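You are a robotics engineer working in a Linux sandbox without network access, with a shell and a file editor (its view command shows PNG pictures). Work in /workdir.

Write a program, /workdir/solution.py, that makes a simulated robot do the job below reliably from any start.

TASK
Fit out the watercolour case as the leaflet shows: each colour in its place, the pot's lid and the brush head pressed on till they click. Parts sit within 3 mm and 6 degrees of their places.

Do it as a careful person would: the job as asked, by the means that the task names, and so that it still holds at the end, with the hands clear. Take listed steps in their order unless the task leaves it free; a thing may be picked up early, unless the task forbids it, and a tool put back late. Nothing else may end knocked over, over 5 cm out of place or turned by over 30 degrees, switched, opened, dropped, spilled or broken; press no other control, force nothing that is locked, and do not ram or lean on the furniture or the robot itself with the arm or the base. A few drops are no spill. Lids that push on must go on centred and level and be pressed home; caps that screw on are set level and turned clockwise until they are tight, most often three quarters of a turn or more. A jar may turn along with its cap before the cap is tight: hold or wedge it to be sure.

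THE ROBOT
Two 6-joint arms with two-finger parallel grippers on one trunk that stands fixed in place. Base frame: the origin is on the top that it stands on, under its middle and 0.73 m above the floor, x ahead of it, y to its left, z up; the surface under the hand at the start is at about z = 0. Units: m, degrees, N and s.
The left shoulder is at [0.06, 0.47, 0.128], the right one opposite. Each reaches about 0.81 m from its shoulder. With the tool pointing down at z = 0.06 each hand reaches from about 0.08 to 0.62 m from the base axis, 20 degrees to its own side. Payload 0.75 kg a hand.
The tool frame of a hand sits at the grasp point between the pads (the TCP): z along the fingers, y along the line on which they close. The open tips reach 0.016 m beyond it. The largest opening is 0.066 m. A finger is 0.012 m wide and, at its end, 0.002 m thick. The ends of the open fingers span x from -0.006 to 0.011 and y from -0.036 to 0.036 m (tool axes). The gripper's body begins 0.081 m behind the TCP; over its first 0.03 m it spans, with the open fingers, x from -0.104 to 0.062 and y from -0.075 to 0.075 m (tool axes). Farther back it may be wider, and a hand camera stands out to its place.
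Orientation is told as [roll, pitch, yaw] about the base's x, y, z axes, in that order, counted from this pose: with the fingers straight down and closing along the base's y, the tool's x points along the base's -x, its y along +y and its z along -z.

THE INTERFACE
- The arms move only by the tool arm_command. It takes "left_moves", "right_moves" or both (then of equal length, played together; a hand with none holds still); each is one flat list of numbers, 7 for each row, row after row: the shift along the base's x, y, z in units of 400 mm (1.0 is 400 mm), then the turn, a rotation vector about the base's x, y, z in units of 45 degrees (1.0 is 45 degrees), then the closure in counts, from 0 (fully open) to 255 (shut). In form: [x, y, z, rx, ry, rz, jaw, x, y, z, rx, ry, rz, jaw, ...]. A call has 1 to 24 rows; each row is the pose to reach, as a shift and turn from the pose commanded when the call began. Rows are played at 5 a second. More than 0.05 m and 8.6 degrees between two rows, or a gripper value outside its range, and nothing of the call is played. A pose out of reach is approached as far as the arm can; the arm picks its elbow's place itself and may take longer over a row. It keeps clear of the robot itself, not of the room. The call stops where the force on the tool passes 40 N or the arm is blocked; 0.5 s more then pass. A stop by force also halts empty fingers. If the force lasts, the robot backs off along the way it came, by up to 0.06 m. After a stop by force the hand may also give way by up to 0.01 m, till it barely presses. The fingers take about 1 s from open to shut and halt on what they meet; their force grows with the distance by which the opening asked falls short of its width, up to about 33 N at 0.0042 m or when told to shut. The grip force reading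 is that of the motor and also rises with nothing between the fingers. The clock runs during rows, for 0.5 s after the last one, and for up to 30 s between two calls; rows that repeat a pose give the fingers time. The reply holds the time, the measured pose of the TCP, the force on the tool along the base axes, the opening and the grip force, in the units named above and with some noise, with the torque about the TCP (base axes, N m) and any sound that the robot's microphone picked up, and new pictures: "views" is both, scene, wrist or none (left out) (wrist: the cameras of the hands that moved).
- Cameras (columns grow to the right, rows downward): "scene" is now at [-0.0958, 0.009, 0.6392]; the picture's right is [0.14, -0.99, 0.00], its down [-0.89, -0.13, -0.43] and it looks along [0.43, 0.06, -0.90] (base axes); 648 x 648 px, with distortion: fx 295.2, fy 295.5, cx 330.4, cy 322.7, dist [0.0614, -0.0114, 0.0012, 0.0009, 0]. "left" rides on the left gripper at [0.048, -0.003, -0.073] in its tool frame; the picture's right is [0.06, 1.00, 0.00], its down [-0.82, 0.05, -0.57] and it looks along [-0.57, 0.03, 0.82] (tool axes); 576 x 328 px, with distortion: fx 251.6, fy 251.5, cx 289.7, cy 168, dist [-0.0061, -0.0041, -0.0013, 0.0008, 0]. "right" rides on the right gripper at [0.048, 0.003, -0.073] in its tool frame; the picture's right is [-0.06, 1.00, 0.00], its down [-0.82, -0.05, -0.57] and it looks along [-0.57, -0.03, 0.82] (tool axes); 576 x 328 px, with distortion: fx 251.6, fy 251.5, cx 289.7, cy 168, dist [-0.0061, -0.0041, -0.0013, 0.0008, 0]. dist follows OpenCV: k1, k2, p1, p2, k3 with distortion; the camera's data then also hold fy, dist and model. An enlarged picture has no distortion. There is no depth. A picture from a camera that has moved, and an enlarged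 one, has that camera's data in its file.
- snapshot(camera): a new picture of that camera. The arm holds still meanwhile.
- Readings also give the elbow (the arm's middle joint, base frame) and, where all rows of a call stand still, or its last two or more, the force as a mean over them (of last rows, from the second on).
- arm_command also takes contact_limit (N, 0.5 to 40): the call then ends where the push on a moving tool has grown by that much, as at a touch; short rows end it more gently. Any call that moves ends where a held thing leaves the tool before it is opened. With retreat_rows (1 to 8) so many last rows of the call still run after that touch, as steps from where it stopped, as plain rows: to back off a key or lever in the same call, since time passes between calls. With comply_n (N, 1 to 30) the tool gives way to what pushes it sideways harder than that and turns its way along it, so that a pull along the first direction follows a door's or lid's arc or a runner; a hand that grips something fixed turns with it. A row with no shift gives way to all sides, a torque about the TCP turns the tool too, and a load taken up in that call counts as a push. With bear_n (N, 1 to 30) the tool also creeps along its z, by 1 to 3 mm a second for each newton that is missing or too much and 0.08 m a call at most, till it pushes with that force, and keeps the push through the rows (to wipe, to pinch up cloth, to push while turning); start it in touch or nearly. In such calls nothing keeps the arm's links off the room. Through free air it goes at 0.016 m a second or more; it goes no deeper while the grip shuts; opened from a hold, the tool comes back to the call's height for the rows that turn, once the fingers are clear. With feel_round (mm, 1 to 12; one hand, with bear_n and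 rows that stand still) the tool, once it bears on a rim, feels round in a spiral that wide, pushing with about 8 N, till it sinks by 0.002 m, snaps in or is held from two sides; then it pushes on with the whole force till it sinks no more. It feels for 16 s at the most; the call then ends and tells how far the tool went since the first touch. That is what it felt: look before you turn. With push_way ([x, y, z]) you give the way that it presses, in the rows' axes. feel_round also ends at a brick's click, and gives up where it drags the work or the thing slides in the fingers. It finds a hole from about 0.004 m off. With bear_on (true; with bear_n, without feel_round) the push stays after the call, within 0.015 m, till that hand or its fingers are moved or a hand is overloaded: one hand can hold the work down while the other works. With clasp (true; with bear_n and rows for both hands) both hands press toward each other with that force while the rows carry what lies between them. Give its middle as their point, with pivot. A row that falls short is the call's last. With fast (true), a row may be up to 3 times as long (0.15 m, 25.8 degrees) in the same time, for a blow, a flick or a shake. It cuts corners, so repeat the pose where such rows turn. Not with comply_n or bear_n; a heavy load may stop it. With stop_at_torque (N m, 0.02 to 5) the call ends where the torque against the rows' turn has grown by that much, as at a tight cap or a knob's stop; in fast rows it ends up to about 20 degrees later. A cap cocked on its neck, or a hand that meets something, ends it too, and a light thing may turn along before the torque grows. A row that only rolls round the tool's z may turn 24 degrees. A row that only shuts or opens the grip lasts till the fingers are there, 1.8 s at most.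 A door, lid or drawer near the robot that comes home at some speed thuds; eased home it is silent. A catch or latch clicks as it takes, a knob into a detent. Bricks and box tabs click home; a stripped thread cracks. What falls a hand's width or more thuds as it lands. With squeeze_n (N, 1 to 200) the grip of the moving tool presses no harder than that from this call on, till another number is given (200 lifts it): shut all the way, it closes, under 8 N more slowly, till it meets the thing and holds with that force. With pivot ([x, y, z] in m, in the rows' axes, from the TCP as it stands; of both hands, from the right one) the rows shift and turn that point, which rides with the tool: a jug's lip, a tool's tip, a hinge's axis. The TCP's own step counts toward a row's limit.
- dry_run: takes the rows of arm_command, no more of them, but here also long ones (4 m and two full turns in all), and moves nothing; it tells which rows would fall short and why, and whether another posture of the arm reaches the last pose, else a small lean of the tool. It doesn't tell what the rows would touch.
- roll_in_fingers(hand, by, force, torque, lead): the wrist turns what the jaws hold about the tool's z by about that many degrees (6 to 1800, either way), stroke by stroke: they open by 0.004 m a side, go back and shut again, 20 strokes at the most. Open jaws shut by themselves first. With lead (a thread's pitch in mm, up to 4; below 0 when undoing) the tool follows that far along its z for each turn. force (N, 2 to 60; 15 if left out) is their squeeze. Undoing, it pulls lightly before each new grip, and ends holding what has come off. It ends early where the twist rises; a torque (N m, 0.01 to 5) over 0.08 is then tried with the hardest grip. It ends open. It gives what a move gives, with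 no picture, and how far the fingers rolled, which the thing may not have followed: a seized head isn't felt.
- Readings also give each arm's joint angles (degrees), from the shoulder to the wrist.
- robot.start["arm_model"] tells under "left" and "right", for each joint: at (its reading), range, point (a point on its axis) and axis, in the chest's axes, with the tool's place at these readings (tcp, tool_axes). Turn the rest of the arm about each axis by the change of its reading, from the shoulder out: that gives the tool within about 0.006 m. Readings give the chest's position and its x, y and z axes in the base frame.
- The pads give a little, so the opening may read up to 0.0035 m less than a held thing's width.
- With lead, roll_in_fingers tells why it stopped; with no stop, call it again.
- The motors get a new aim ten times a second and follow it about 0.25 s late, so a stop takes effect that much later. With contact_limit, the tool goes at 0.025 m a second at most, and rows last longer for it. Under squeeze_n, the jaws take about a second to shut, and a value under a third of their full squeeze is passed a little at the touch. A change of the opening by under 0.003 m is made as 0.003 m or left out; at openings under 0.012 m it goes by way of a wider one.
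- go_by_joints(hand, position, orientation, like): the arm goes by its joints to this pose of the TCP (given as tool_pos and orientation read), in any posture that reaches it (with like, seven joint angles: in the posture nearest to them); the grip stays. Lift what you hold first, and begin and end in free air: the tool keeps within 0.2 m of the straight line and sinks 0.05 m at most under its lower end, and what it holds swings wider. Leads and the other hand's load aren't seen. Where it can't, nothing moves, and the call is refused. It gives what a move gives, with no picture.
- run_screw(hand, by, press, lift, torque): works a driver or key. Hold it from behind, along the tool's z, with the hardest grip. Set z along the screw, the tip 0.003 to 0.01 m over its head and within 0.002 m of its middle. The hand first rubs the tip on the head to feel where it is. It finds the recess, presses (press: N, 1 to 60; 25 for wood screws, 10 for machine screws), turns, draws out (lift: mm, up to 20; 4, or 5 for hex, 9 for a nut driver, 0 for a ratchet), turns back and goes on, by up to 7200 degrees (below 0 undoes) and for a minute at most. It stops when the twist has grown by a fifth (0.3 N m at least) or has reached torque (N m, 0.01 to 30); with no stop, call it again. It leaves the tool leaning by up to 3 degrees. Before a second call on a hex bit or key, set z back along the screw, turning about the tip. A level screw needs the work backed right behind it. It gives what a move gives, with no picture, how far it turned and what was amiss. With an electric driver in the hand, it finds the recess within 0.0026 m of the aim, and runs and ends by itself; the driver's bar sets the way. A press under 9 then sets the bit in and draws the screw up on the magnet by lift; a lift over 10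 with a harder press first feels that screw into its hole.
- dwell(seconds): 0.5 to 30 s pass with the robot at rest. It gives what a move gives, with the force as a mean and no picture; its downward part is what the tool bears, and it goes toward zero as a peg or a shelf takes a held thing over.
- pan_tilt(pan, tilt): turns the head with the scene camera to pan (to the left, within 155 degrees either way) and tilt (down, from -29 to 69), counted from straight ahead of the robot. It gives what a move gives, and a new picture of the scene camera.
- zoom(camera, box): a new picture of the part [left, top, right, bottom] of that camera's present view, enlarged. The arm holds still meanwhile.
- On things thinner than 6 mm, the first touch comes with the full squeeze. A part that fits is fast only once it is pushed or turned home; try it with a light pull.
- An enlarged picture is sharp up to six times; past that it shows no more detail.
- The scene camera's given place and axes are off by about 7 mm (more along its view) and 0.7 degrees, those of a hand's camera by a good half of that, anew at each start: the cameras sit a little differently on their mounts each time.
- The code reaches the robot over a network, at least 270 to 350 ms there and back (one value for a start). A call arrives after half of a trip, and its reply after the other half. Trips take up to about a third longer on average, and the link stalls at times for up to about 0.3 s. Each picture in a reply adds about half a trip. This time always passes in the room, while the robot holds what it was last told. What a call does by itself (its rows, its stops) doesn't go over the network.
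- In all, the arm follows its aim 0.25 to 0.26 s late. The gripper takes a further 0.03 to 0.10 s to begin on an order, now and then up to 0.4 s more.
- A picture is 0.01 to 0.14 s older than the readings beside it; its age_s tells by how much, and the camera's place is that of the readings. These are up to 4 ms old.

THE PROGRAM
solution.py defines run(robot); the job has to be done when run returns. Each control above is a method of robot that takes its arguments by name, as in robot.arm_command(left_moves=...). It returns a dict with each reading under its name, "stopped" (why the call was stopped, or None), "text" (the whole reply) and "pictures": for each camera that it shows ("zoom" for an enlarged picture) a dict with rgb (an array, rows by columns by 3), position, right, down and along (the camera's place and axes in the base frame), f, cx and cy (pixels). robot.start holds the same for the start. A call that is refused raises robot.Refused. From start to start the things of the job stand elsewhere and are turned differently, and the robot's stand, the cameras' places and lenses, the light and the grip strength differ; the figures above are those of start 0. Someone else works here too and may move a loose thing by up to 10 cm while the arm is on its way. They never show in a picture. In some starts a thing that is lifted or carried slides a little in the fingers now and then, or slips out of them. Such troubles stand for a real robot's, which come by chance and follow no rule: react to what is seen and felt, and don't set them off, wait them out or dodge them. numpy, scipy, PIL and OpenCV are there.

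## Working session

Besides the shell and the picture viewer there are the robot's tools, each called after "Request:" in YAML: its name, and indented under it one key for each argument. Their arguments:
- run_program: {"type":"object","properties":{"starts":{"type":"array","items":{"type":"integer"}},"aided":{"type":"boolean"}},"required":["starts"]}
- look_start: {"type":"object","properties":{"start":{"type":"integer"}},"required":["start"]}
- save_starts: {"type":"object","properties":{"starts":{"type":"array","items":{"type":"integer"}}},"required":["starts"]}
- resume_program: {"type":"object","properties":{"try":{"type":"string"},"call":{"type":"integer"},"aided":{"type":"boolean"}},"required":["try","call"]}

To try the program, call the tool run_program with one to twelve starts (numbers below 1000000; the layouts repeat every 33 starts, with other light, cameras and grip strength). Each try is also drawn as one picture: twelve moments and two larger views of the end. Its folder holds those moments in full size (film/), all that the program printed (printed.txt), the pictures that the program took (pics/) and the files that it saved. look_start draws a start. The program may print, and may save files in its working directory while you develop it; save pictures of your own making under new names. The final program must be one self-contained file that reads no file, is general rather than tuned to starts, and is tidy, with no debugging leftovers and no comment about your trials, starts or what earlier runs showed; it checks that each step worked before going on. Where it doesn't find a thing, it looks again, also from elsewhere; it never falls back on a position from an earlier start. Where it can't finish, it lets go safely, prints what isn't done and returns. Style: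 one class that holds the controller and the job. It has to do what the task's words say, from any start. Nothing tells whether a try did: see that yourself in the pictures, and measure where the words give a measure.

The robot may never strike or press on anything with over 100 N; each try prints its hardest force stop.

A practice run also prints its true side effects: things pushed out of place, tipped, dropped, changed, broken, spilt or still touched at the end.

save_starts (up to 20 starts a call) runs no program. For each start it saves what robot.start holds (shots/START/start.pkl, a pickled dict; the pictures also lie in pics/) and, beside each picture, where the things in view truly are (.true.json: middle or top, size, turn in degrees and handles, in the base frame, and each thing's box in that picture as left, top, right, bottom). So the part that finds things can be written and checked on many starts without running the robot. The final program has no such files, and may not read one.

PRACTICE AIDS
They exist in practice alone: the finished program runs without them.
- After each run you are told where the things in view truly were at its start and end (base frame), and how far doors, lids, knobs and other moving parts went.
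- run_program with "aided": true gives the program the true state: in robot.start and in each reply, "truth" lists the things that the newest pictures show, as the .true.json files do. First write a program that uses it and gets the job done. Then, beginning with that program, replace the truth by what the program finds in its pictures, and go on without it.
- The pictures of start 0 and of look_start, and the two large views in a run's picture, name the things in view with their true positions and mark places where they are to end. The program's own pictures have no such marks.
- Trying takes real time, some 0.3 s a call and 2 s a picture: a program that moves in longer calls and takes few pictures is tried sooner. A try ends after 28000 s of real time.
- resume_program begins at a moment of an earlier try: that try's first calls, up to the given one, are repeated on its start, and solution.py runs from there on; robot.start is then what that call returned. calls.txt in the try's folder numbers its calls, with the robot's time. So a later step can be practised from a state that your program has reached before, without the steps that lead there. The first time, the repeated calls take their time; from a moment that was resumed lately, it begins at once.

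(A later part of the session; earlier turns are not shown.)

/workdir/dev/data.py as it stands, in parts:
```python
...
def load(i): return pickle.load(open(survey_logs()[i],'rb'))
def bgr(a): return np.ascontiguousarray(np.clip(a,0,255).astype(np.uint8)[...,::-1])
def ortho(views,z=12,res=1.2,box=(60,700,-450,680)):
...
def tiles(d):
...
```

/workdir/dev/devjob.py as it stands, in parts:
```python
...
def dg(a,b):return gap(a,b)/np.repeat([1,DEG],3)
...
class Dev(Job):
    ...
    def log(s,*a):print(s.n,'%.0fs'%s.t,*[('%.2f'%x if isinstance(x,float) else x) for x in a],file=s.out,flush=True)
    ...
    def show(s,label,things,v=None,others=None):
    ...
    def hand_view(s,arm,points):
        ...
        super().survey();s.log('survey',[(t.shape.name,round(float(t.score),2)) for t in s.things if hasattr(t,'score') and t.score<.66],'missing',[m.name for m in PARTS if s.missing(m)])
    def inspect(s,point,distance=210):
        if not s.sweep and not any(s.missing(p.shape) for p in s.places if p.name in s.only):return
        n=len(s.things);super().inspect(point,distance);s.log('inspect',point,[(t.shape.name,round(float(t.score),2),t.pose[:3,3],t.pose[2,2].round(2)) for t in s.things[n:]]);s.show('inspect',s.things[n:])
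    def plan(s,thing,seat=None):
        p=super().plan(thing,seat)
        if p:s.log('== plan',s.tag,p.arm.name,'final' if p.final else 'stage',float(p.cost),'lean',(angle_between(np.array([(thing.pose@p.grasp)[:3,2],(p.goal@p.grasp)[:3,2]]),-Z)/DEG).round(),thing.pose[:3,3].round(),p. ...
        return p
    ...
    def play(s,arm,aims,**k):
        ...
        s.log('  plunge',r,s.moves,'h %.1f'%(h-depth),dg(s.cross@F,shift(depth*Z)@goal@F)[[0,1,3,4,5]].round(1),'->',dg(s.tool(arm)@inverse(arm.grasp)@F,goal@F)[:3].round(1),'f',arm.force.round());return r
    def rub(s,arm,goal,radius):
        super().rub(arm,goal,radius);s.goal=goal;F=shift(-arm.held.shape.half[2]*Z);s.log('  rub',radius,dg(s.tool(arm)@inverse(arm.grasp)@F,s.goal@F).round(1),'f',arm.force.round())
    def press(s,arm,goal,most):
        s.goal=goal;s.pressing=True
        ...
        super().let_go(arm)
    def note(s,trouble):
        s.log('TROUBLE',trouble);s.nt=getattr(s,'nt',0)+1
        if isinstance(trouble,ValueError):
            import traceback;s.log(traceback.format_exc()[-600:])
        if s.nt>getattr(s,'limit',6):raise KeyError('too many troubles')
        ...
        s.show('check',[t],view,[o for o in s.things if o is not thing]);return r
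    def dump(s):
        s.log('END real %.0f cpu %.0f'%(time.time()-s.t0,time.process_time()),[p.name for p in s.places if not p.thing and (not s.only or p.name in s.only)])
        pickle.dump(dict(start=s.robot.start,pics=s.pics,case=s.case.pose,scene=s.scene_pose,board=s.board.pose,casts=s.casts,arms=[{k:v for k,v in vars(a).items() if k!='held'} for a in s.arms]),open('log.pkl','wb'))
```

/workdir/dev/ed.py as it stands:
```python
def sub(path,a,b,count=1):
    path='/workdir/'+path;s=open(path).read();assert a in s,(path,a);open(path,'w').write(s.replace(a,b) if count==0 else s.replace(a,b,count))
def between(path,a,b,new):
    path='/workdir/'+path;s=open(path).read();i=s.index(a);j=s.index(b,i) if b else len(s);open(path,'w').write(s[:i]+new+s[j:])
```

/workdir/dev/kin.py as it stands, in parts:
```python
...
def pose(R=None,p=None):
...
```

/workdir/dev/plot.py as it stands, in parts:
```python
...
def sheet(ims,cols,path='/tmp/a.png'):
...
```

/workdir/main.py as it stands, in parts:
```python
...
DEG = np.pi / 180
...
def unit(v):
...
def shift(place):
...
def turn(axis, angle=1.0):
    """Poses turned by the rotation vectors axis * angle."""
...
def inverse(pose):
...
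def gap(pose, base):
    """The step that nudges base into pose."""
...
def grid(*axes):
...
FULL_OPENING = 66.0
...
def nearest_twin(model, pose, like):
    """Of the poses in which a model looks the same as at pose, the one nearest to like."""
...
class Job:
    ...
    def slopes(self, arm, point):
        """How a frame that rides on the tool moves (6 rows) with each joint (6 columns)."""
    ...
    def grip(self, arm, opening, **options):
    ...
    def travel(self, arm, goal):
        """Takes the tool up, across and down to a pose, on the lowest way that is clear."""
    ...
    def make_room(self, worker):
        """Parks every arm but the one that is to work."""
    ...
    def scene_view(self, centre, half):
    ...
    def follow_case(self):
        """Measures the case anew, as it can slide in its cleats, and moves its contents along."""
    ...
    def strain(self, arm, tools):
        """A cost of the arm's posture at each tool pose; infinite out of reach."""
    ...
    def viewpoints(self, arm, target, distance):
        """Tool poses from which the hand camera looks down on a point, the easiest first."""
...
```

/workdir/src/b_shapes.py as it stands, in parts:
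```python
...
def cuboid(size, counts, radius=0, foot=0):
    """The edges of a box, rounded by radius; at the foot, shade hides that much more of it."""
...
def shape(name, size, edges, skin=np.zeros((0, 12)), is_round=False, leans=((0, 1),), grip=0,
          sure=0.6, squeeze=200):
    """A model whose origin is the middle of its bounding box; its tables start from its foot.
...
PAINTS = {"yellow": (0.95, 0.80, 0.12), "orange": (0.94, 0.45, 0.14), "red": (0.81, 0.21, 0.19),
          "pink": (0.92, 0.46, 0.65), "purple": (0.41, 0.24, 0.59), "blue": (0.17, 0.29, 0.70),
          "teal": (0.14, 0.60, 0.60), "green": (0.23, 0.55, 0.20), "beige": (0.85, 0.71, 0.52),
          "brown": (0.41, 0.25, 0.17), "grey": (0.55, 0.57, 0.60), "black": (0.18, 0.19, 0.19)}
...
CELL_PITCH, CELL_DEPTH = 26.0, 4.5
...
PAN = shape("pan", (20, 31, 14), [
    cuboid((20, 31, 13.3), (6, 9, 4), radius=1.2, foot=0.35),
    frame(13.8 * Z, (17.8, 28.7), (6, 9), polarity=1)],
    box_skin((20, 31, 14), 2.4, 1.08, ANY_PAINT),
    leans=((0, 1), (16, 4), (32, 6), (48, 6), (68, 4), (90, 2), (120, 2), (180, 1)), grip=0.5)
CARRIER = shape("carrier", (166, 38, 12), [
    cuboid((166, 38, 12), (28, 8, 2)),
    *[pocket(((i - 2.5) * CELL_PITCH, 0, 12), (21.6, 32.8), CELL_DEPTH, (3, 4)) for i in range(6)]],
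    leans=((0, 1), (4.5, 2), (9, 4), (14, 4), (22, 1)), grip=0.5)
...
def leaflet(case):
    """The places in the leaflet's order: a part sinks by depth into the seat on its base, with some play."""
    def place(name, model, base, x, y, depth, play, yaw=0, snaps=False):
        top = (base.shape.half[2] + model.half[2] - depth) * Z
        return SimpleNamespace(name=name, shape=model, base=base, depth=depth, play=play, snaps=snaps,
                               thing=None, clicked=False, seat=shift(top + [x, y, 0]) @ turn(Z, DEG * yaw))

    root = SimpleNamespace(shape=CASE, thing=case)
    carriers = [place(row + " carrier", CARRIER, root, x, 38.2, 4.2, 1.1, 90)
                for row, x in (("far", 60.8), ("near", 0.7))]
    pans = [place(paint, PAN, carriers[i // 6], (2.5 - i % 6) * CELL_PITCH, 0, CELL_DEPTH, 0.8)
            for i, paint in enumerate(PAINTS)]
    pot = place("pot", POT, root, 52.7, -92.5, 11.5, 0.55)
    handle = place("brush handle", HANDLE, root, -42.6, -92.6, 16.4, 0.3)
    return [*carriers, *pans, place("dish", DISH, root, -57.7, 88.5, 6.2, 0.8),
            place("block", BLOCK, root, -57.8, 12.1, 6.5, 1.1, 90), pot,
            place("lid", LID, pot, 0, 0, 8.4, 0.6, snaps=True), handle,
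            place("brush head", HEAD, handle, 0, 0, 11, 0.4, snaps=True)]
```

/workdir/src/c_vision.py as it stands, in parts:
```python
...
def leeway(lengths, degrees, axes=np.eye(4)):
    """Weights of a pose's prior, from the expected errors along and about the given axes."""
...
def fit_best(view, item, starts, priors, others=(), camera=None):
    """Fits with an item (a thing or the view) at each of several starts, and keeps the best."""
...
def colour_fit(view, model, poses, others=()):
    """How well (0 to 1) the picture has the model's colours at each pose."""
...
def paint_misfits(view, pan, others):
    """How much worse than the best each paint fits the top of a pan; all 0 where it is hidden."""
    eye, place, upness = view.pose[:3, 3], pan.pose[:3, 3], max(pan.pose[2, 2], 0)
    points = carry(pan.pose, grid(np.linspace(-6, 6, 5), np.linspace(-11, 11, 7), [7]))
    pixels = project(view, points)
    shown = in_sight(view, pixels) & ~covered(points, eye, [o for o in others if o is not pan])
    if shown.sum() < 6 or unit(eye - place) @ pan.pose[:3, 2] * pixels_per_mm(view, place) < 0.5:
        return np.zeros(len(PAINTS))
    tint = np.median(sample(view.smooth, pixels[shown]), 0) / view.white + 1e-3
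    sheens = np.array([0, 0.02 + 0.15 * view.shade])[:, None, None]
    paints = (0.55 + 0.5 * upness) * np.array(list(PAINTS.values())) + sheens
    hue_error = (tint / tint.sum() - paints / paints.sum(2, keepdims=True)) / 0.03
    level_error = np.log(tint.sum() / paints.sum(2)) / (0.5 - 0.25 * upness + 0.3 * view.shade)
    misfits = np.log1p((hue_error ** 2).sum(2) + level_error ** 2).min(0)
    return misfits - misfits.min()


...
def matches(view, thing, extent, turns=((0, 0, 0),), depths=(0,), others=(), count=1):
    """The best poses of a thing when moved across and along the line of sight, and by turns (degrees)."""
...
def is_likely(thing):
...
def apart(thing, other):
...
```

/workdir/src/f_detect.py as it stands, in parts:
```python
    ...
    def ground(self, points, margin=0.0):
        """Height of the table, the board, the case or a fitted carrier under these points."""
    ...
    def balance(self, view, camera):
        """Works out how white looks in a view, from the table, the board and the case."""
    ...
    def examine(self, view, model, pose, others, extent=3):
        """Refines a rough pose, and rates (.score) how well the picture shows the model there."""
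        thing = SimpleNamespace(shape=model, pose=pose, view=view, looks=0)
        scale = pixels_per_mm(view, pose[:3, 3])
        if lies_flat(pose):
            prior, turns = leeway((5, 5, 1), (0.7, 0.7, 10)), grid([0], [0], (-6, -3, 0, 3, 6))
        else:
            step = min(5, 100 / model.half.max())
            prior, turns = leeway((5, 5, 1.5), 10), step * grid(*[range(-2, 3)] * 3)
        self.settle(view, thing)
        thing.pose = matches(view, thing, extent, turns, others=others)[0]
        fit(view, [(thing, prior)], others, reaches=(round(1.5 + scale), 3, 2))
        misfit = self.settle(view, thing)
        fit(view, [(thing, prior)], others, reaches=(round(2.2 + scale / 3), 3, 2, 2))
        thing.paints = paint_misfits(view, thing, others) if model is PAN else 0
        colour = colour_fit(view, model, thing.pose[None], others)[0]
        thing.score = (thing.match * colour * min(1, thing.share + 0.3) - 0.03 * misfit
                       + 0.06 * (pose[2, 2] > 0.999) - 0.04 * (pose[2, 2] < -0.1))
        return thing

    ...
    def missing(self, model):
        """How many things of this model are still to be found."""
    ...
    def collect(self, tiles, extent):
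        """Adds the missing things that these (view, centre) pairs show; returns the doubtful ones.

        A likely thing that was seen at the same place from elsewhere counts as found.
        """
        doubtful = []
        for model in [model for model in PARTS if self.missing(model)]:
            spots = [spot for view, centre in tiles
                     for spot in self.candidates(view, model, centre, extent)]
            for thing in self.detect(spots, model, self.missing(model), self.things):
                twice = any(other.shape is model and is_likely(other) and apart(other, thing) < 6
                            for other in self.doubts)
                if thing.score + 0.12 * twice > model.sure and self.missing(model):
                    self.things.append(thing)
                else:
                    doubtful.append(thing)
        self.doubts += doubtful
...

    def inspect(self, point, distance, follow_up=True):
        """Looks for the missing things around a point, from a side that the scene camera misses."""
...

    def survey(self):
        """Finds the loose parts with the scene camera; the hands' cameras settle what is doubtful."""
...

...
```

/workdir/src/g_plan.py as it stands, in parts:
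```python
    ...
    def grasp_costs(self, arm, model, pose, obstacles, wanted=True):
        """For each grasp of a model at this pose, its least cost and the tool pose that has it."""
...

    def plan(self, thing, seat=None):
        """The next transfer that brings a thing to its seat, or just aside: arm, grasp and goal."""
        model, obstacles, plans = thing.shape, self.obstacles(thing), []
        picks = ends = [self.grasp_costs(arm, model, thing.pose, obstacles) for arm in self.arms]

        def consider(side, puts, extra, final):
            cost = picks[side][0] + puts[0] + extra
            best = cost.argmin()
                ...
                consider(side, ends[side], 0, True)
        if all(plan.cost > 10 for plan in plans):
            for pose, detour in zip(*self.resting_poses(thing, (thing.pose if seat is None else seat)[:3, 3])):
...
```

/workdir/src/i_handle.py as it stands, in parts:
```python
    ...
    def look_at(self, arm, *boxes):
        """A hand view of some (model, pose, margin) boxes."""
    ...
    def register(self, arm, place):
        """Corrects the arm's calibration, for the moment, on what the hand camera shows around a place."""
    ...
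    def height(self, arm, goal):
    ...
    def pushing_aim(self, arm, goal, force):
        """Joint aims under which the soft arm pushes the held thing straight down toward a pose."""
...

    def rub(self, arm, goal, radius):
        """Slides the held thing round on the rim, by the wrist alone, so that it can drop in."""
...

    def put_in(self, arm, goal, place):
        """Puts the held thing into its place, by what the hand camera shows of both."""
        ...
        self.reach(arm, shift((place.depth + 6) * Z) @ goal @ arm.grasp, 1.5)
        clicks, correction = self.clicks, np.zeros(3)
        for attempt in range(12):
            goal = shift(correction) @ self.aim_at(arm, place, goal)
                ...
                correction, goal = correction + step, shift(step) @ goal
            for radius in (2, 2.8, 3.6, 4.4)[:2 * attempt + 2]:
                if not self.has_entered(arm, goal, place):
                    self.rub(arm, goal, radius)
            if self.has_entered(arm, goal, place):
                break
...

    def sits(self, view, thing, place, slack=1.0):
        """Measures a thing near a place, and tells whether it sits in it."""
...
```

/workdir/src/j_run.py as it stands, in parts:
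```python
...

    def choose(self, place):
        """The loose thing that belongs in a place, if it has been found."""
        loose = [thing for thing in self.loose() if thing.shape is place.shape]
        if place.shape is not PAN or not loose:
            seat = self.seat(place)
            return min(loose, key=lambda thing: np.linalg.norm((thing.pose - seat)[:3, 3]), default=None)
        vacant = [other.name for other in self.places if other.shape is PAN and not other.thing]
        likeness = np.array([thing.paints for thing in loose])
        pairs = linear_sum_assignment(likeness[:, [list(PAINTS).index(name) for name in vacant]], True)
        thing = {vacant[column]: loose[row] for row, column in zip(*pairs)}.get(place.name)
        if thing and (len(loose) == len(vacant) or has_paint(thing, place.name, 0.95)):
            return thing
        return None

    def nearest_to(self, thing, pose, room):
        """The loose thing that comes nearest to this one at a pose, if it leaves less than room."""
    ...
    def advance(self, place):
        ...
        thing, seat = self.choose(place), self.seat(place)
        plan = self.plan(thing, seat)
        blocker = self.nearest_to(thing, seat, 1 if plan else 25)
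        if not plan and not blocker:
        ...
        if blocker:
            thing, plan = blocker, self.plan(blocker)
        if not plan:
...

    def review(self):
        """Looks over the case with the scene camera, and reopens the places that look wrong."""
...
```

```bash
cd /workdir/dev; python - <<'E'
from ed import *
sub('src/b_shapes.py','cuboid((20, 31, 13.3), (6, 9, 4), radius=1.2, foot=0.35)','cuboid((20, 31, 13.4), (6, 9, 4), radius=1.2, foot=0.4)')
sub('src/c_vision.py','''    """How much worse than the best each paint fits the top of a pan; all 0 where it is hidden."""''','''    """How much worse than the best each paint, and lastly white, fits a pan's top; 0 if it is hidden."""''')
sub('src/c_vision.py','return np.zeros(len(PAINTS))','return np.zeros(len(PAINTS) + 1)')
sub('src/c_vision.py','(0.55 + 0.5 * upness) * np.array(list(PAINTS.values())) + sheens','(0.55 + 0.5 * upness) * np.array([*PAINTS.values(), (1, 1, 1)]) + sheens')
between('src/f_detect.py','        thing.paints = paint_misfits','        thing.score = (thing','''        thing.paints = paint_misfits(view, thing, others) if model is PAN else 0
        colour = colour_fit(view, model, thing.pose[None], others)[0]
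        if model is PAN and thing.paints[-1] < 0.2 and self.ground(thing.pose[None, :3, 3])[0] > 41:
            colour *= 0.5  # a carrier's empty cell looks like a white pan
''')
sub('src/f_detect.py','''        A likely thing that was seen at the same place from elsewhere counts as found.
''','''        A tipped thing is harder to see: it counts as found if it is likely from two sides.
''')
sub('src/f_detect.py','''                twice = any(other.shape is model and is_likely(other) and apart(other, thing) < 6
                            for other in self.doubts)
''','''                twice = thing.pose[2, 2] < 0.99 and any(
                    other.shape is model and is_likely(other) and apart(other, thing) < 5
                    for other in self.doubts)
''')
between('src/j_run.py','    def choose(','    def nearest_to','''    def choose(self, place):
        """The loose thing that belongs in a place, if it has been found."""
        loose = [thing for thing in self.loose() if thing.shape is place.shape]
        if place.shape is not PAN or not loose:
            seat = self.seat(place)
            return min(loose, key=lambda thing: np.linalg.norm((thing.pose - seat)[:3, 3]), default=None)
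        vacant = [other.paint for other in self.places if other.shape is PAN and not other.thing]
        misfits = np.array([thing.paints[vacant] for thing in loose])
        for row, column in zip(*linear_sum_assignment(misfits)):
            rivals = np.sum(misfits[row] < misfits[row, column] + 1) - 1
            if vacant[column] == place.paint and (len(loose) == len(vacant) or not rivals):
                return loose[row]
        return None

''')
between('src/j_run.py','    def review(','    def note','''    def check_closely(self, place):
        """Takes a hand camera to a filled place to check it anew."""
        arm = self.view_from_side(self.seat(place)[:3, 3], 150)
        if arm:
            self.check(arm, place.thing, place)

    def review(self):
        """Looks over the case, first with the scene camera, and reopens the places that are wrong."""
        self.make_room(None)
        self.follow_case()
        filled = [place for place in self.places if place.thing]
        doubted = []
        for place in [place for place in filled if all(other.base is not place for other in filled)]:
            view = self.scene_view(self.seat(place)[:3, 3], place.shape.half.max() + 12)
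            if not self.sits(self.balance(view, "scene"), place.thing, place):
                doubted.append(place)
        for place in doubted:
            self.check_closely(place)
        self.make_room(None)
        return all(place.thing for place in self.places)

''')
sub('src/b_shapes.py','''    def place(name, model, base, x, y, depth, play, yaw=0, snaps=False):''','''    def place(name, model, base, x, y, depth, play, yaw=0, snaps=False, paint=None):''')
sub('src/b_shapes.py','''thing=None, clicked=False, seat=''','''paint=paint, thing=None, clicked=False, seat=''')
sub('src/b_shapes.py','''0, CELL_DEPTH, 0.8)
            for i, paint in enumerate(PAINTS)]''','''0, CELL_DEPTH, 0.8, paint=i)
            for i, name in enumerate(PAINTS)]''')
sub('src/b_shapes.py','pans = [place(paint, PAN','pans = [place(name, PAN')
between('src/f_detect.py','    def inspect(','    def survey','''    def view_from_side(self, point, distance):
        """Aims a hand camera at a point, from a side that the scene camera misses; returns its arm."""
        away, choices = unit((point - self.scene_pose[:3, 3]) * [1, 1, 0]), []
        for arm in self.arms:
            tools = self.viewpoints(arm, point, distance)
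            sides = unit((tools @ arm.mount)[:, :3, 3] - point) @ away
            costs = self.strain(arm, tools) + 8 * np.abs(sides - 0.4) + self.random.uniform(0, 3, len(tools))
            choices += zip(costs, [arm] * len(tools), tools)
        _, arm, tool = min(choices, key=lambda choice: choice[0], default=(None,) * 3)
        if arm:
            self.make_room(arm)
            self.grip(arm, FULL_OPENING)
            self.travel(arm, tool)
        return arm

    def inspect(self, point, distance, follow_up=True):
        """Looks for the missing things around a point, and more closely at what is likely."""
        arm = self.view_from_side(point, distance)
        if arm:
            view = self.hand_view(arm, point + 0.45 * distance * grid((-1, 1), (-1, 1), [0]))
            for doubt in self.collect([(self.balance(view, arm.name), point)], 0.35 * distance)[:2]:
                if follow_up and is_likely(doubt) and self.missing(doubt.shape):
                    self.inspect(doubt.pose[:3, 3], 0.8 * distance, False)

''')
between('src/i_handle.py','    def sits(',None,'''    def sits(self, view, thing, place):
        """Measures a thing near a place, and tells whether it sits in it."""
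        seat, others = nearest_twin(thing.shape, self.seat(place), thing.pose), self.things
        starts = [*matches(view, thing, 5, others=others, count=2), thing.pose, seat]
        fit_best(view, thing, starts, [(thing, leeway((2, 2, 1), (1.5, 1.5, 3)))], others)
        off = gap(nearest_twin(thing.shape, thing.pose, seat), seat) / (1 + place.snaps)
        if place.shape is PAN:
            misfits = paint_misfits(view, thing, others)
            thing.paints = thing.paints + misfits
            if misfits[place.paint] > 1.5 or thing.paints[place.paint] > thing.paints[:-1].min() + 1.5:
                return False
        if (thing.match < 0.35 or np.linalg.norm(off[:2]) > 2.2 or off[2] > 2
                or np.linalg.norm(off[3:]) > 4 * DEG):
            return False
        thing.pose = self.seat(place)
        return True

    def check(self, arm, thing, place):
        """Looks whether a thing sits in its place, and notes the place as filled or vacant."""
        self.register(arm, place)
        view = self.look_at(arm, (thing.shape, self.seat(place), 15))
        done = self.sits(view, thing, place) and (place.clicked or not place.snaps)
        place.thing = thing if done else None
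        return done
''')
E
grep -n "has_paint" ../src/*.py devjob.py
```

```text
(no output)
```

```bash
cd /workdir/dev; python - <<'E'
from ed import *
between('src/i_handle.py','    def sits(','        if place.shape is PAN:','''    def sits(self, view, thing, place):
        """Measures a thing near a place, and tells whether it sits in it."""
        expected, others = thing.pose, self.things
        seat = nearest_twin(thing.shape, self.seat(place), expected)
        starts = [*matches(view, thing, 5, others=others, count=2), expected, seat]
        fit_best(view, thing, starts, [(thing, leeway((2, 2, 1), (1.5, 1.5, 3)))], others)
        if thing.match < 0.35:
            thing.pose = expected
            return False
''')
sub('src/i_handle.py','''        if (thing.match < 0.35 or np.linalg.norm(off[:2]) > 2.2 or off[2] > 2
                or np.linalg.norm(off[3:]) > 4 * DEG):
''','''        off = gap(nearest_twin(thing.shape, thing.pose, seat), seat) / (1 + place.snaps)
        if np.linalg.norm(off[:2]) > 2.2 or off[2] > 2 or np.linalg.norm(off[3:]) > 4 * DEG:
''')
sub('src/j_run.py','''        arm = self.view_from_side(self.seat(place)[:3, 3], 150)
''','''        place.thing.pose = self.seat(place)
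        arm = self.view_from_side(place.thing.pose[:3, 3], 150)
''')
between('src/i_handle.py','    def rub(','    def put_in','''    def rub(self, arm, goal, radius, centre):
        """Slides the held thing round on the rim, by the wrist alone, so that it can drop in.

        Returns the centre for the next round, which makes up for where this one has ended.
        """
        model = arm.held.shape
        foot = shift(-model.half[2] * Z)
        radii = radius + np.r_[-1.2, np.linspace(-0.7, 0, 16), -radius * np.array([0.3, 0.6, 1])]
        angles = np.arange(len(radii)) * np.pi / 4
        spiral = centre + turn(Z, angles)[:, :2, 0] * radii[:, None]
        aims = np.tile(self.pushing_aim(arm, goal, 3.5), (len(radii), 1))
        aims[:, 3:5] += spiral @ np.linalg.inv(self.slopes(arm, inverse(arm.grasp) @ foot)[:2, 3:5]).T
        aims[:, 5] += (model is CARRIER) * 0.4 * DEG * radii * np.sin(1.5 * angles)
        self.play(arm, aims)
        astray = ((self.tool(arm) @ inverse(arm.grasp) - goal) @ foot)[:2, 3]
        return np.clip(centre - 0.7 * astray, -2.5, 2.5)

    def has_entered(self, arm, goal, place):
        return self.height(arm, goal) < place.depth - (2.7 if place.shape is CARRIER else 2)

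''')
sub('src/i_handle.py','''            for radius in (2, 2.8, 3.6, 4.4)[:2 * attempt + 2]:
                if not self.has_entered(arm, goal, place):
                    self.rub(arm, goal, radius)
''','''            for radius in (2.2, 3, 3.8, 4.6)[:attempt + 3]:
                if not self.has_entered(arm, goal, place):
                    centre = self.rub(arm, goal, radius, centre)
''')
sub('src/i_handle.py','clicks, correction = self.clicks, np.zeros(3)','clicks, correction, centre = self.clicks, np.zeros(3), np.zeros(2)')
sub('src/i_handle.py','for attempt in range(12):','for attempt in range(8):')
sub('src/g_plan.py','''    def plan(self, thing, seat=None):
        """The next transfer that brings a thing to its seat, or just aside: arm, grasp and goal."""
''','''    def plan(self, thing, seat=None, variety=0):
        """The next transfer that brings a thing to its seat, or just aside: arm, grasp and goal.

        Random costs of up to variety lead to other grasps than those that have failed.
        """
''')
sub('src/g_plan.py','''        picks = ends = [self.grasp_costs(arm, model, thing.pose, obstacles) for arm in self.arms]
''','''        picks = ends = [self.grasp_costs(arm, model, thing.pose, obstacles) for arm in self.arms]
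        whims = variety * self.random.random((2, len(picks[0][0]))) ** 0.3
''')
sub('src/g_plan.py','cost = picks[side][0] + puts[0] + extra','cost = picks[side][0] + puts[0] + extra + whims[side]')
sub('src/g_plan.py','if all(plan.cost > 10 for plan in plans):','if all(plan.cost > 10 - variety / 2 for plan in plans):')
sub('src/j_run.py','''        plan = self.plan(thing, seat)
''','''        variety = np.clip(place.tries - 2, 0, 6)
        place.tries += 1
        plan = self.plan(thing, seat, variety)
''')
sub('src/j_run.py','blocker, self.plan(blocker)','blocker, self.plan(blocker, None, variety)')
sub('src/b_shapes.py','thing=None, clicked=False, seat=','thing=None, clicked=False, tries=0,\n                               seat=')
sub('dev/devjob.py','''    def plan(s,thing,seat=None):
        p=super().plan(thing,seat)''','''    def plan(s,thing,seat=None,variety=0):
        p=super().plan(thing,seat,variety)''')
sub('dev/devjob.py','''    def inspect(s,point,distance=210):''','''    def inspect(s,point,distance,follow_up=True):''')
sub('dev/devjob.py','super().inspect(point,distance);','super().inspect(point,distance,follow_up);')
sub('dev/devjob.py','''    def rub(s,arm,goal,radius):
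        super().rub(arm,goal,radius);''','''    def rub(s,arm,goal,radius,centre):
        r=super().rub(arm,goal,radius,centre);''')
sub('dev/devjob.py',"""s.goal@F).round(1),'f',arm.force.round())
    def press""","""s.goal@F).round(1),'f',arm.force.round());return r
    def press""")
between('dev/devjob.py','    def sits(','    def dump','''    def sits(s,view,thing,place):
        import main
        got={};fb=main.fit_best
        def spy(v,item,*a,**k):fb(v,item,*a,**k);got['pose']=item.pose
        main.fit_best=spy
        try:r=super().sits(view,thing,place)
        finally:main.fit_best=fb
        t=SimpleNamespace(shape=thing.shape,pose=got['pose']);N=[*PAINTS,'white'];m=paint_misfits(view,t,[o for o in s.things if o is not thing]) if thing.shape is PAN else None
        s.log('CHECK' if view.shade else 'REVIEW',place.name,bool(r),float(thing.match),dg(nearest_twin(t.shape,t.pose,s.seat(place)),s.seat(place)).round(1),*([N[np.argsort(m)[0]],N[np.argsort(m)[1]],float(np.sort(m)[1])] if m is not None else []))
        if not view.shade:s.n+=1
        s.show('check',[t],view,[o for o in s.things if o is not thing]);return r
''')
E
cd ..; ./build.sh; cd dev; python - <<'E'
import data,cv2
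from plot import sheet
ims=[]
for i in(3,9):
    d=data.load(i);V=[v for v,c in data.tiles(d)];ims.append(data.bgr(data.ortho(V,res=1.5,box=(40,700,-480,760))));print(d['case'][:3,3])
sheet(ims,1)
E
```

```text
[358.74  31.52  23.  ]
[361.35  77.64  23.  ]
```

View /tmp/a.png

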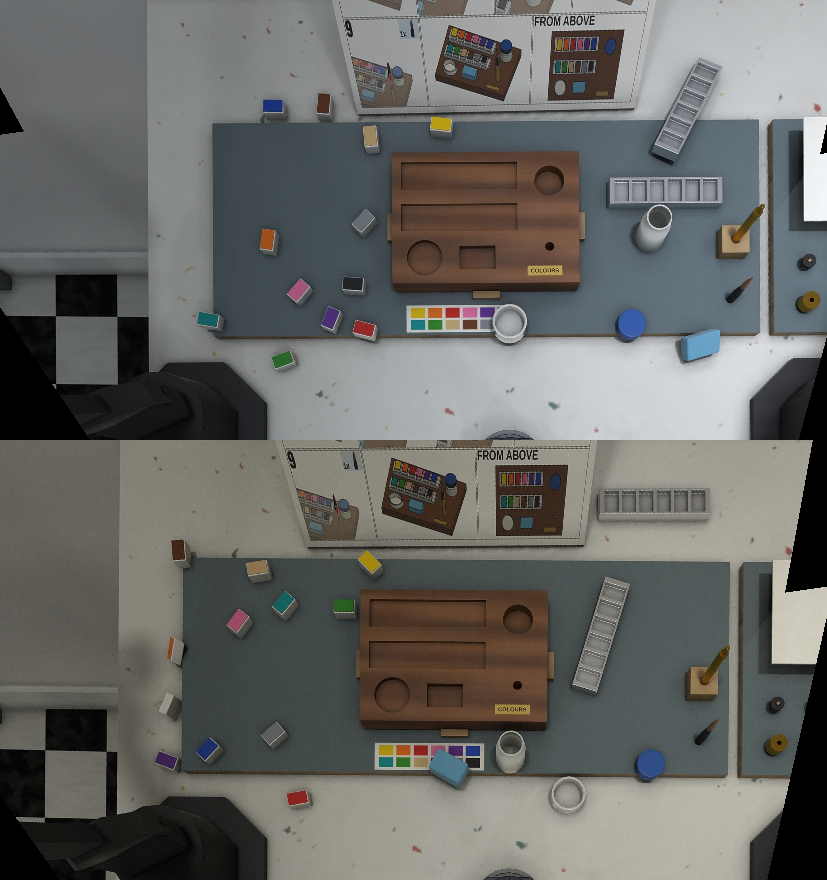

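Request:
run_program:
  starts: [0,2,4,5,7,9,10,11]
  aided: true

```text
start 0: the program ran to its end; ended at 2949 s after 1435 calls; force stops 0; side effects: none; picture: runs/030_start0/film.png
truly, at the start (base frame, m): pan carrier middle [0.512, -0.074, 0.018], turned -91.0 degrees; pan carrier middle [0.185, -0.22, 0.013], turned -91.0 degrees; yellow paint pan middle [0.213, 0.203, 0.019], turned 167.0 degrees; orange paint pan middle [0.177, 0.283, 0.007], turned 138.0 degrees; red paint pan middle [0.3, 0.349, 0.019], turned -46.0 degrees; pink paint pan middle [0.394, 0.52, 0.007], turned -74.0 degrees; purple paint pan middle [0.209, 0.091, 0.019], turned 162.0 degrees; blue paint pan middle [0.259, 0.456, 0.019], turned -21.0 degrees; teal paint pan middle [0.226, 0.272, 0.019], turned 163.0 degrees; green paint pan middle [0.545, 0.379, 0.007], turned 55.0 degrees; beige paint pan middle [0.32, 0.455, 0.019], turned 7.0 degrees; brown paint pan middle [0.464, 0.502, 0.014], turned -58.0 degrees; grey paint pan middle [0.539, 0.423, 0.01], turned 154.0 degrees; black paint pan middle [0.388, 0.455, 0.019], turned 28.0 degrees; mixing dish middle [0.372, -0.171, 0.021], turned 10.0 degrees; blotting block middle [0.28, -0.168, 0.023], turned 167.0 degrees
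truly, at the end (base frame, m): pan carrier middle [0.418, 0.121, 0.039], turned 90.0 degrees; pan carrier middle [0.358, 0.12, 0.039], turned 90.0 degrees; yellow paint pan middle [0.418, 0.186, 0.047], turned 90.0 degrees; orange paint pan middle [0.417, 0.16, 0.047], turned 90.0 degrees; red paint pan middle [0.417, 0.134, 0.047], turned -90.0 degrees; pink paint pan middle [0.417, 0.108, 0.047], turned 91.0 degrees; purple paint pan middle [0.418, 0.082, 0.047], turned 90.0 degrees; blue paint pan middle [0.417, 0.056, 0.047], turned 90.0 degrees; teal paint pan middle [0.358, 0.185, 0.047], turned 90.0 degrees; green paint pan middle [0.358, 0.159, 0.047], turned -90.0 degrees; beige paint pan middle [0.358, 0.133, 0.047], turned -91.0 degrees; brown paint pan middle [0.358, 0.107, 0.047], turned 89.0 degrees; grey paint pan middle [0.358, 0.082, 0.049], turned -91.0 degrees; black paint pan middle [0.358, 0.055, 0.047], turned -90.0 degrees; mixing dish middle [0.3, 0.17, 0.04], turned -48.0 degrees; blotting block middle [0.299, 0.093, 0.041], turned 90.0 degrees

start 2: the program ran to its end; ended at 1901 s after 929 calls; force stops 0; side effects: none; picture: runs/030_start2/film.png
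truly, at the start (base frame, m): pan carrier middle [0.522, -0.249, 0.018], turned 26.0 degrees; pan carrier middle [0.391, -0.242, 0.018], turned -98.0 degrees; yellow paint pan middle [0.457, 0.3, 0.019], turned -40.0 degrees; orange paint pan middle [0.525, 0.485, 0.017], turned -108.0 degrees; red paint pan middle [0.356, 0.498, 0.015], turned -180.0 degrees; pink paint pan middle [0.187, 0.346, 0.013], turned 114.0 degrees; purple paint pan middle [0.372, 0.285, 0.019], turned -78.0 degrees; blue paint pan middle [0.34, 0.438, 0.019], turned 152.0 degrees; teal paint pan middle [0.242, 0.514, 0.007], turned 128.0 degrees; green paint pan middle [0.418, 0.362, 0.019], turned -16.0 degrees; beige paint pan middle [0.209, 0.085, 0.019], turned 9.0 degrees; brown paint pan middle [0.202, 0.206, 0.019], turned 28.0 degrees; grey paint pan middle [0.159, 0.264, 0.007], turned -117.0 degrees; black paint pan middle [0.393, 0.546, 0.007], turned -142.0 degrees; mixing dish middle [0.32, -0.104, 0.021], turned -147.0 degrees; blotting block middle [0.175, -0.162, 0.017], turned -167.0 degrees
truly, at the end (base frame, m): pan carrier middle [0.358, 0.121, 0.039], turned 90.0 degrees; pan carrier middle [0.418, 0.121, 0.039], turned -90.0 degrees; yellow paint pan middle [0.418, 0.186, 0.047], turned -90.0 degrees; orange paint pan middle [0.418, 0.16, 0.047], turned 90.0 degrees; red paint pan middle [0.418, 0.134, 0.047], turned 90.0 degrees; pink paint pan middle [0.418, 0.107, 0.047], turned -90.0 degrees; purple paint pan middle [0.418, 0.082, 0.047], turned -90.0 degrees; blue paint pan middle [0.418, 0.056, 0.047], turned 90.0 degrees; teal paint pan middle [0.358, 0.185, 0.047], turned 90.0 degrees; green paint pan middle [0.358, 0.159, 0.047], turned -90.0 degrees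; beige paint pan middle [0.358, 0.133, 0.047], turned -90.0 degrees; brown paint pan middle [0.358, 0.108, 0.047], turned -90.0 degrees; grey paint pan middle [0.358, 0.082, 0.047], turned 90.0 degrees; black paint pan middle [0.358, 0.056, 0.047], turned 90.0 degrees; mixing dish middle [0.3, 0.17, 0.04], turned 78.0 degrees; blotting block middle [0.3, 0.095, 0.041], turned 90.0 degrees
The case is fitted out.

start 4: the program ran to its end; ended at 1286 s after 704 calls; force stops 0; side effects: none; picture: runs/030_start4/film.png
truly, at the start (base frame, m): pan carrier middle [0.543, -0.291, 0.015], turned 59.0 degrees; pan carrier middle [0.405, -0.233, 0.018], turned -90.0 degrees; yellow paint pan middle [0.176, 0.021, 0.007], turned 174.0 degrees; orange paint pan middle [0.506, 0.459, 0.012], turned -35.0 degrees; red paint pan middle [0.481, 0.139, 0.019], turned -85.0 degrees; pink paint pan middle [0.188, 0.265, 0.014], turned 75.0 degrees; purple paint pan middle [0.413, 0.478, 0.007], turned 114.0 degrees; blue paint pan middle [0.267, 0.313, 0.019], turned -164.0 degrees; teal paint pan middle [0.216, 0.149, 0.019], turned -60.0 degrees; green paint pan middle [0.541, 0.335, 0.007], turned -145.0 degrees; beige paint pan middle [0.484, 0.054, 0.019], turned 98.0 degrees; brown paint pan middle [0.379, 0.422, 0.019], turned -1.0 degrees; grey paint pan middle [0.505, 0.185, 0.019], turned -49.0 degrees; black paint pan middle [0.465, 0.288, 0.019], turned 58.0 degrees; mixing dish middle [0.205, -0.073, 0.021], turned -20.0 degrees; blotting block middle [0.239, -0.214, 0.023], turned 135.0 degrees
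truly, at the end (base frame, m): pan carrier middle [0.356, 0.069, 0.039], turned 90.0 degrees; pan carrier middle [0.416, 0.069, 0.039], turned 90.0 degrees; yellow paint pan middle [0.416, 0.134, 0.047], turned 90.0 degrees; orange paint pan middle [0.416, 0.108, 0.047], turned -90.0 degrees; red paint pan middle [0.416, 0.082, 0.047], turned -90.0 degrees; pink paint pan middle [0.416, 0.056, 0.047], turned -90.0 degrees; purple paint pan middle [0.416, 0.03, 0.047], turned -90.0 degrees; blue paint pan middle [0.416, 0.004, 0.047], turned -91.0 degrees; teal paint pan middle [0.357, 0.134, 0.047], turned -90.0 degrees; green paint pan middle [0.356, 0.108, 0.047], turned 90.0 degrees; beige paint pan middle [0.356, 0.082, 0.047], turned 90.0 degrees; brown paint pan middle [0.356, 0.056, 0.047], turned -90.0 degrees; grey paint pan middle [0.356, 0.03, 0.047], turned -90.0 degrees; black paint pan middle [0.356, 0.004, 0.047], turned -90.0 degrees; mixing dish middle [0.298, 0.118, 0.04], turned -70.0 degrees; blotting block middle [0.299, 0.042, 0.041], turned -91.0 degrees
The case is fitted out.

start 5: the program ran to its end; ended at 3102 s after 1482 calls; force stops 0; side effects: none; picture: runs/030_start5/film.png
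truly, at the start (base frame, m): pan carrier middle [0.475, -0.133, 0.018], turned -90.0 degrees; pan carrier middle [0.405, -0.133, 0.018], turned -90.0 degrees; yellow paint pan middle [0.321, 0.549, 0.015], turned 42.0 degrees; orange paint pan middle [0.179, 0.524, 0.007], turned 116.0 degrees; red paint pan middle [0.535, 0.302, 0.016], turned 98.0 degrees; pink paint pan middle [0.26, 0.396, 0.019], turned -31.0 degrees; purple paint pan middle [0.426, 0.558, 0.012], turned -162.0 degrees; blue paint pan middle [0.514, 0.562, 0.01], turned 134.0 degrees; teal paint pan middle [0.514, 0.48, 0.019], turned -79.0 degrees; green paint pan middle [0.429, 0.337, 0.019], turned -18.0 degrees; beige paint pan middle [0.161, 0.289, 0.007], turned -109.0 degrees; brown paint pan middle [0.16, 0.203, 0.007], turned -55.0 degrees; grey paint pan middle [0.418, 0.472, 0.019], turned 96.0 degrees; black paint pan middle [0.313, 0.46, 0.019], turned -9.0 degrees; mixing dish middle [0.156, -0.065, 0.009], turned -51.0 degrees; blotting block middle [0.327, -0.121, 0.023], turned -157.0 degrees
truly, at the end (base frame, m): pan carrier middle [0.357, 0.171, 0.039], turned -90.0 degrees; pan carrier middle [0.417, 0.171, 0.039], turned -90.0 degrees; yellow paint pan middle [0.417, 0.236, 0.047], turned -90.0 degrees; orange paint pan middle [0.417, 0.209, 0.047], turned 90.0 degrees; red paint pan middle [0.417, 0.184, 0.047], turned -90.0 degrees; pink paint pan middle [0.417, 0.157, 0.047], turned -90.0 degrees; purple paint pan middle [0.417, 0.132, 0.047], turned 90.0 degrees; blue paint pan middle [0.417, 0.106, 0.047], turned 90.0 degrees; teal paint pan middle [0.357, 0.235, 0.047], turned -90.0 degrees; green paint pan middle [0.357, 0.209, 0.047], turned -90.0 degrees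; beige paint pan middle [0.357, 0.183, 0.047], turned -90.0 degrees; brown paint pan middle [0.358, 0.157, 0.047], turned -90.0 degrees; grey paint pan middle [0.357, 0.131, 0.047], turned 90.0 degrees; black paint pan middle [0.357, 0.105, 0.047], turned -91.0 degrees; mixing dish middle [0.299, 0.22, 0.04], turned -87.0 degrees; blotting block middle [0.3, 0.145, 0.041], turned -90.0 degrees

start 7: the program ran to its end; ended at 1403 s after 721 calls; force stops 0; side effects: none; picture: runs/030_start7/film.png
truly, at the start (base frame, m): pan carrier middle [0.543, -0.255, 0.015], turned -169.0 degrees; pan carrier middle [0.405, -0.183, 0.018], turned -90.0 degrees; yellow paint pan middle [0.366, 0.464, 0.019], turned -154.0 degrees; orange paint pan middle [0.42, 0.362, 0.019], turned -136.0 degrees; red paint pan middle [0.219, 0.417, 0.019], turned 17.0 degrees; pink paint pan middle [0.47, 0.44, 0.019], turned -89.0 degrees; purple paint pan middle [0.479, 0.537, 0.007], turned 77.0 degrees; blue paint pan middle [0.519, 0.484, 0.019], turned -5.0 degrees; teal paint pan middle [0.553, 0.374, 0.007], turned -145.0 degrees; green paint pan middle [0.266, 0.489, 0.019], turned -111.0 degrees; beige paint pan middle [0.416, 0.526, 0.007], turned -138.0 degrees; brown paint pan middle [0.193, 0.168, 0.015], turned -135.0 degrees; grey paint pan middle [0.364, 0.342, 0.019], turned -93.0 degrees; black paint pan middle [0.499, 0.215, 0.019], turned -54.0 degrees; mixing dish middle [0.5, -0.072, 0.021], turned 89.0 degrees; blotting block middle [0.181, 0.104, 0.018], turned 141.0 degrees
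truly, at the end (base frame, m): pan carrier middle [0.356, 0.122, 0.039], turned -90.0 degrees; pan carrier middle [0.416, 0.122, 0.039], turned 90.0 degrees; yellow paint pan middle [0.416, 0.187, 0.047], turned 90.0 degrees; orange paint pan middle [0.416, 0.161, 0.047], turned 90.0 degrees; red paint pan middle [0.416, 0.135, 0.047], turned 90.0 degrees; pink paint pan middle [0.416, 0.109, 0.047], turned -90.0 degrees; purple paint pan middle [0.416, 0.083, 0.047], turned 90.0 degrees; blue paint pan middle [0.416, 0.057, 0.047], turned -90.0 degrees; teal paint pan middle [0.356, 0.187, 0.047], turned 90.0 degrees; green paint pan middle [0.356, 0.161, 0.047], turned 90.0 degrees; beige paint pan middle [0.356, 0.135, 0.047], turned 90.0 degrees; brown paint pan middle [0.356, 0.109, 0.047], turned -90.0 degrees; grey paint pan middle [0.356, 0.083, 0.047], turned -90.0 degrees; black paint pan middle [0.356, 0.057, 0.047], turned 90.0 degrees; mixing dish middle [0.298, 0.171, 0.04], turned 86.0 degrees; blotting block middle [0.298, 0.096, 0.041], turned -90.0 degrees
The case is fitted out.

start 9: the program ran to its end; ended at 1668 s after 877 calls; force stops 0; side effects: none; picture: runs/030_start9/film.png
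truly, at the start (base frame, m): pan carrier middle [0.61, -0.215, 0.006], turned -89.0 degrees; pan carrier middle [0.4, -0.133, 0.018], turned -17.0 degrees; yellow paint pan middle [0.503, 0.208, 0.019], turned 135.0 degrees; orange paint pan middle [0.377, 0.499, 0.015], turned 49.0 degrees; red paint pan middle [0.16, 0.317, 0.007], turned 11.0 degrees; pink paint pan middle [0.415, 0.401, 0.019], turned 54.0 degrees; purple paint pan middle [0.215, 0.514, 0.007], turned -20.0 degrees; blue paint pan middle [0.226, 0.444, 0.019], turned 47.0 degrees; teal paint pan middle [0.442, 0.334, 0.019], turned -130.0 degrees; green paint pan middle [0.438, 0.245, 0.019], turned 179.0 degrees; beige paint pan middle [0.493, 0.373, 0.019], turned -170.0 degrees; brown paint pan middle [0.518, 0.489, 0.019], turned -85.0 degrees; grey paint pan middle [0.25, 0.348, 0.019], turned 42.0 degrees; black paint pan middle [0.296, 0.509, 0.01], turned 111.0 degrees; mixing dish middle [0.168, -0.088, 0.009], turned 161.0 degrees; blotting block middle [0.201, 0.089, 0.023], turned -119.0 degrees
truly, at the end (base frame, m): pan carrier middle [0.417, 0.12, 0.039], turned -90.0 degrees; pan carrier middle [0.358, 0.12, 0.039], turned -90.0 degrees; yellow paint pan middle [0.417, 0.185, 0.047], turned -91.0 degrees; orange paint pan middle [0.417, 0.159, 0.047], turned -90.0 degrees; red paint pan middle [0.417, 0.133, 0.047], turned 90.0 degrees; pink paint pan middle [0.417, 0.107, 0.047], turned 90.0 degrees; purple paint pan middle [0.417, 0.081, 0.047], turned -90.0 degrees; blue paint pan middle [0.417, 0.055, 0.047], turned 90.0 degrees; teal paint pan middle [0.357, 0.185, 0.047], turned 90.0 degrees; green paint pan middle [0.357, 0.159, 0.047], turned -90.0 degrees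; beige paint pan middle [0.357, 0.133, 0.047], turned 90.0 degrees; brown paint pan middle [0.357, 0.107, 0.047], turned -91.0 degrees; grey paint pan middle [0.358, 0.081, 0.047], turned 89.0 degrees; black paint pan middle [0.358, 0.055, 0.047], turned -90.0 degrees; mixing dish middle [0.299, 0.17, 0.04], turned 47.0 degrees; blotting block middle [0.3, 0.094, 0.041], turned -90.0 degrees
The case is fitted out.

start 10: the program ran to its end; ended at 1593 s after 799 calls; force stops 0; side effects: none; picture: runs/030_start10/film.png
truly, at the start (base frame, m): pan carrier middle [0.475, -0.133, 0.018], turned -90.0 degrees; pan carrier middle [0.405, -0.133, 0.018], turned -90.0 degrees; yellow paint pan middle [0.211, 0.081, 0.019], turned 3.0 degrees; orange paint pan middle [0.365, 0.443, 0.019], turned -17.0 degrees; red paint pan middle [0.171, 0.319, 0.007], turned 36.0 degrees; pink paint pan middle [0.323, 0.501, 0.019], turned 44.0 degrees; purple paint pan middle [0.421, 0.499, 0.019], turned 11.0 degrees; blue paint pan middle [0.483, 0.242, 0.019], turned -7.0 degrees; teal paint pan middle [0.495, 0.371, 0.019], turned 174.0 degrees; green paint pan middle [0.226, 0.343, 0.019], turned 172.0 degrees; beige paint pan middle [0.518, 0.008, 0.019], turned 126.0 degrees; brown paint pan middle [0.397, 0.594, 0.007], turned -107.0 degrees; grey paint pan middle [0.415, 0.447, 0.019], turned -63.0 degrees; black paint pan middle [0.174, 0.4, 0.007], turned 103.0 degrees; mixing dish middle [0.566, -0.163, 0.009], turned -97.0 degrees; blotting block middle [0.166, 0.137, 0.011], turned -157.0 degrees
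truly, at the end (base frame, m): pan carrier middle [0.357, 0.171, 0.039], turned 90.0 degrees; pan carrier middle [0.417, 0.171, 0.039], turned 90.0 degrees; yellow paint pan middle [0.416, 0.236, 0.047], turned -90.0 degrees; orange paint pan middle [0.417, 0.21, 0.047], turned -90.0 degrees; red paint pan middle [0.417, 0.184, 0.047], turned -90.0 degrees; pink paint pan middle [0.416, 0.159, 0.047], turned -90.0 degrees; purple paint pan middle [0.416, 0.132, 0.047], turned -90.0 degrees; blue paint pan middle [0.417, 0.106, 0.047], turned -90.0 degrees; teal paint pan middle [0.357, 0.236, 0.047], turned -90.0 degrees; green paint pan middle [0.357, 0.21, 0.047], turned 90.0 degrees; beige paint pan middle [0.357, 0.184, 0.047], turned 89.0 degrees; brown paint pan middle [0.357, 0.158, 0.047], turned 90.0 degrees; grey paint pan middle [0.357, 0.132, 0.047], turned -90.0 degrees; black paint pan middle [0.357, 0.106, 0.047], turned 90.0 degrees; mixing dish middle [0.299, 0.22, 0.04], turned 114.0 degrees; blotting block middle [0.299, 0.144, 0.041], turned -90.0 degrees

start 11: the program ran to its end; ended at 1794 s after 949 calls; force stops 1, the hardest at 54 N; side effects: none; picture: runs/030_start11/film.png
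truly, at the start (base frame, m): pan carrier middle [0.475, -0.183, 0.018], turned -90.0 degrees; pan carrier middle [0.405, -0.183, 0.018], turned -90.0 degrees; yellow paint pan middle [0.28, 0.478, 0.019], turned -115.0 degrees; orange paint pan middle [0.24, 0.418, 0.019], turned 42.0 degrees; red paint pan middle [0.184, 0.39, 0.007], turned 177.0 degrees; pink paint pan middle [0.433, 0.338, 0.019], turned 47.0 degrees; purple paint pan middle [0.16, 0.044, 0.007], turned 156.0 degrees; blue paint pan middle [0.281, 0.316, 0.019], turned 143.0 degrees; teal paint pan middle [0.165, 0.171, 0.007], turned 105.0 degrees; green paint pan middle [0.541, 0.457, 0.007], turned -129.0 degrees; beige paint pan middle [0.516, 0.292, 0.019], turned -36.0 degrees; brown paint pan middle [0.451, 0.27, 0.019], turned 43.0 degrees; grey paint pan middle [0.479, 0.513, 0.007], turned -45.0 degrees; black paint pan middle [0.231, 0.509, 0.007], turned -103.0 degrees; mixing dish middle [0.162, -0.134, 0.009], turned 179.0 degrees; blotting block middle [0.495, 0.013, 0.023], turned -169.0 degrees
truly, at the end (base frame, m): pan carrier middle [0.357, 0.118, 0.039], turned -90.0 degrees; pan carrier middle [0.417, 0.119, 0.039], turned -90.0 degrees; yellow paint pan middle [0.417, 0.184, 0.047], turned -90.0 degrees; orange paint pan middle [0.417, 0.158, 0.047], turned -90.0 degrees; red paint pan middle [0.184, 0.39, 0.007], turned 177.0 degrees; pink paint pan middle [0.417, 0.106, 0.047], turned -90.0 degrees; purple paint pan middle [0.417, 0.08, 0.047], turned 90.0 degrees; blue paint pan middle [0.417, 0.054, 0.047], turned -90.0 degrees; teal paint pan middle [0.357, 0.184, 0.049], turned 90.0 degrees; green paint pan middle [0.358, 0.157, 0.047], turned 90.0 degrees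; beige paint pan middle [0.358, 0.131, 0.047], turned 90.0 degrees; brown paint pan middle [0.358, 0.105, 0.047], turned -90.0 degrees; grey paint pan middle [0.357, 0.079, 0.047], turned 90.0 degrees; black paint pan middle [0.357, 0.053, 0.047], turned -90.0 degrees; mixing dish middle [0.299, 0.168, 0.041], turned -58.0 degrees; blotting block middle [0.298, 0.093, 0.041], turned 90.0 degrees
```

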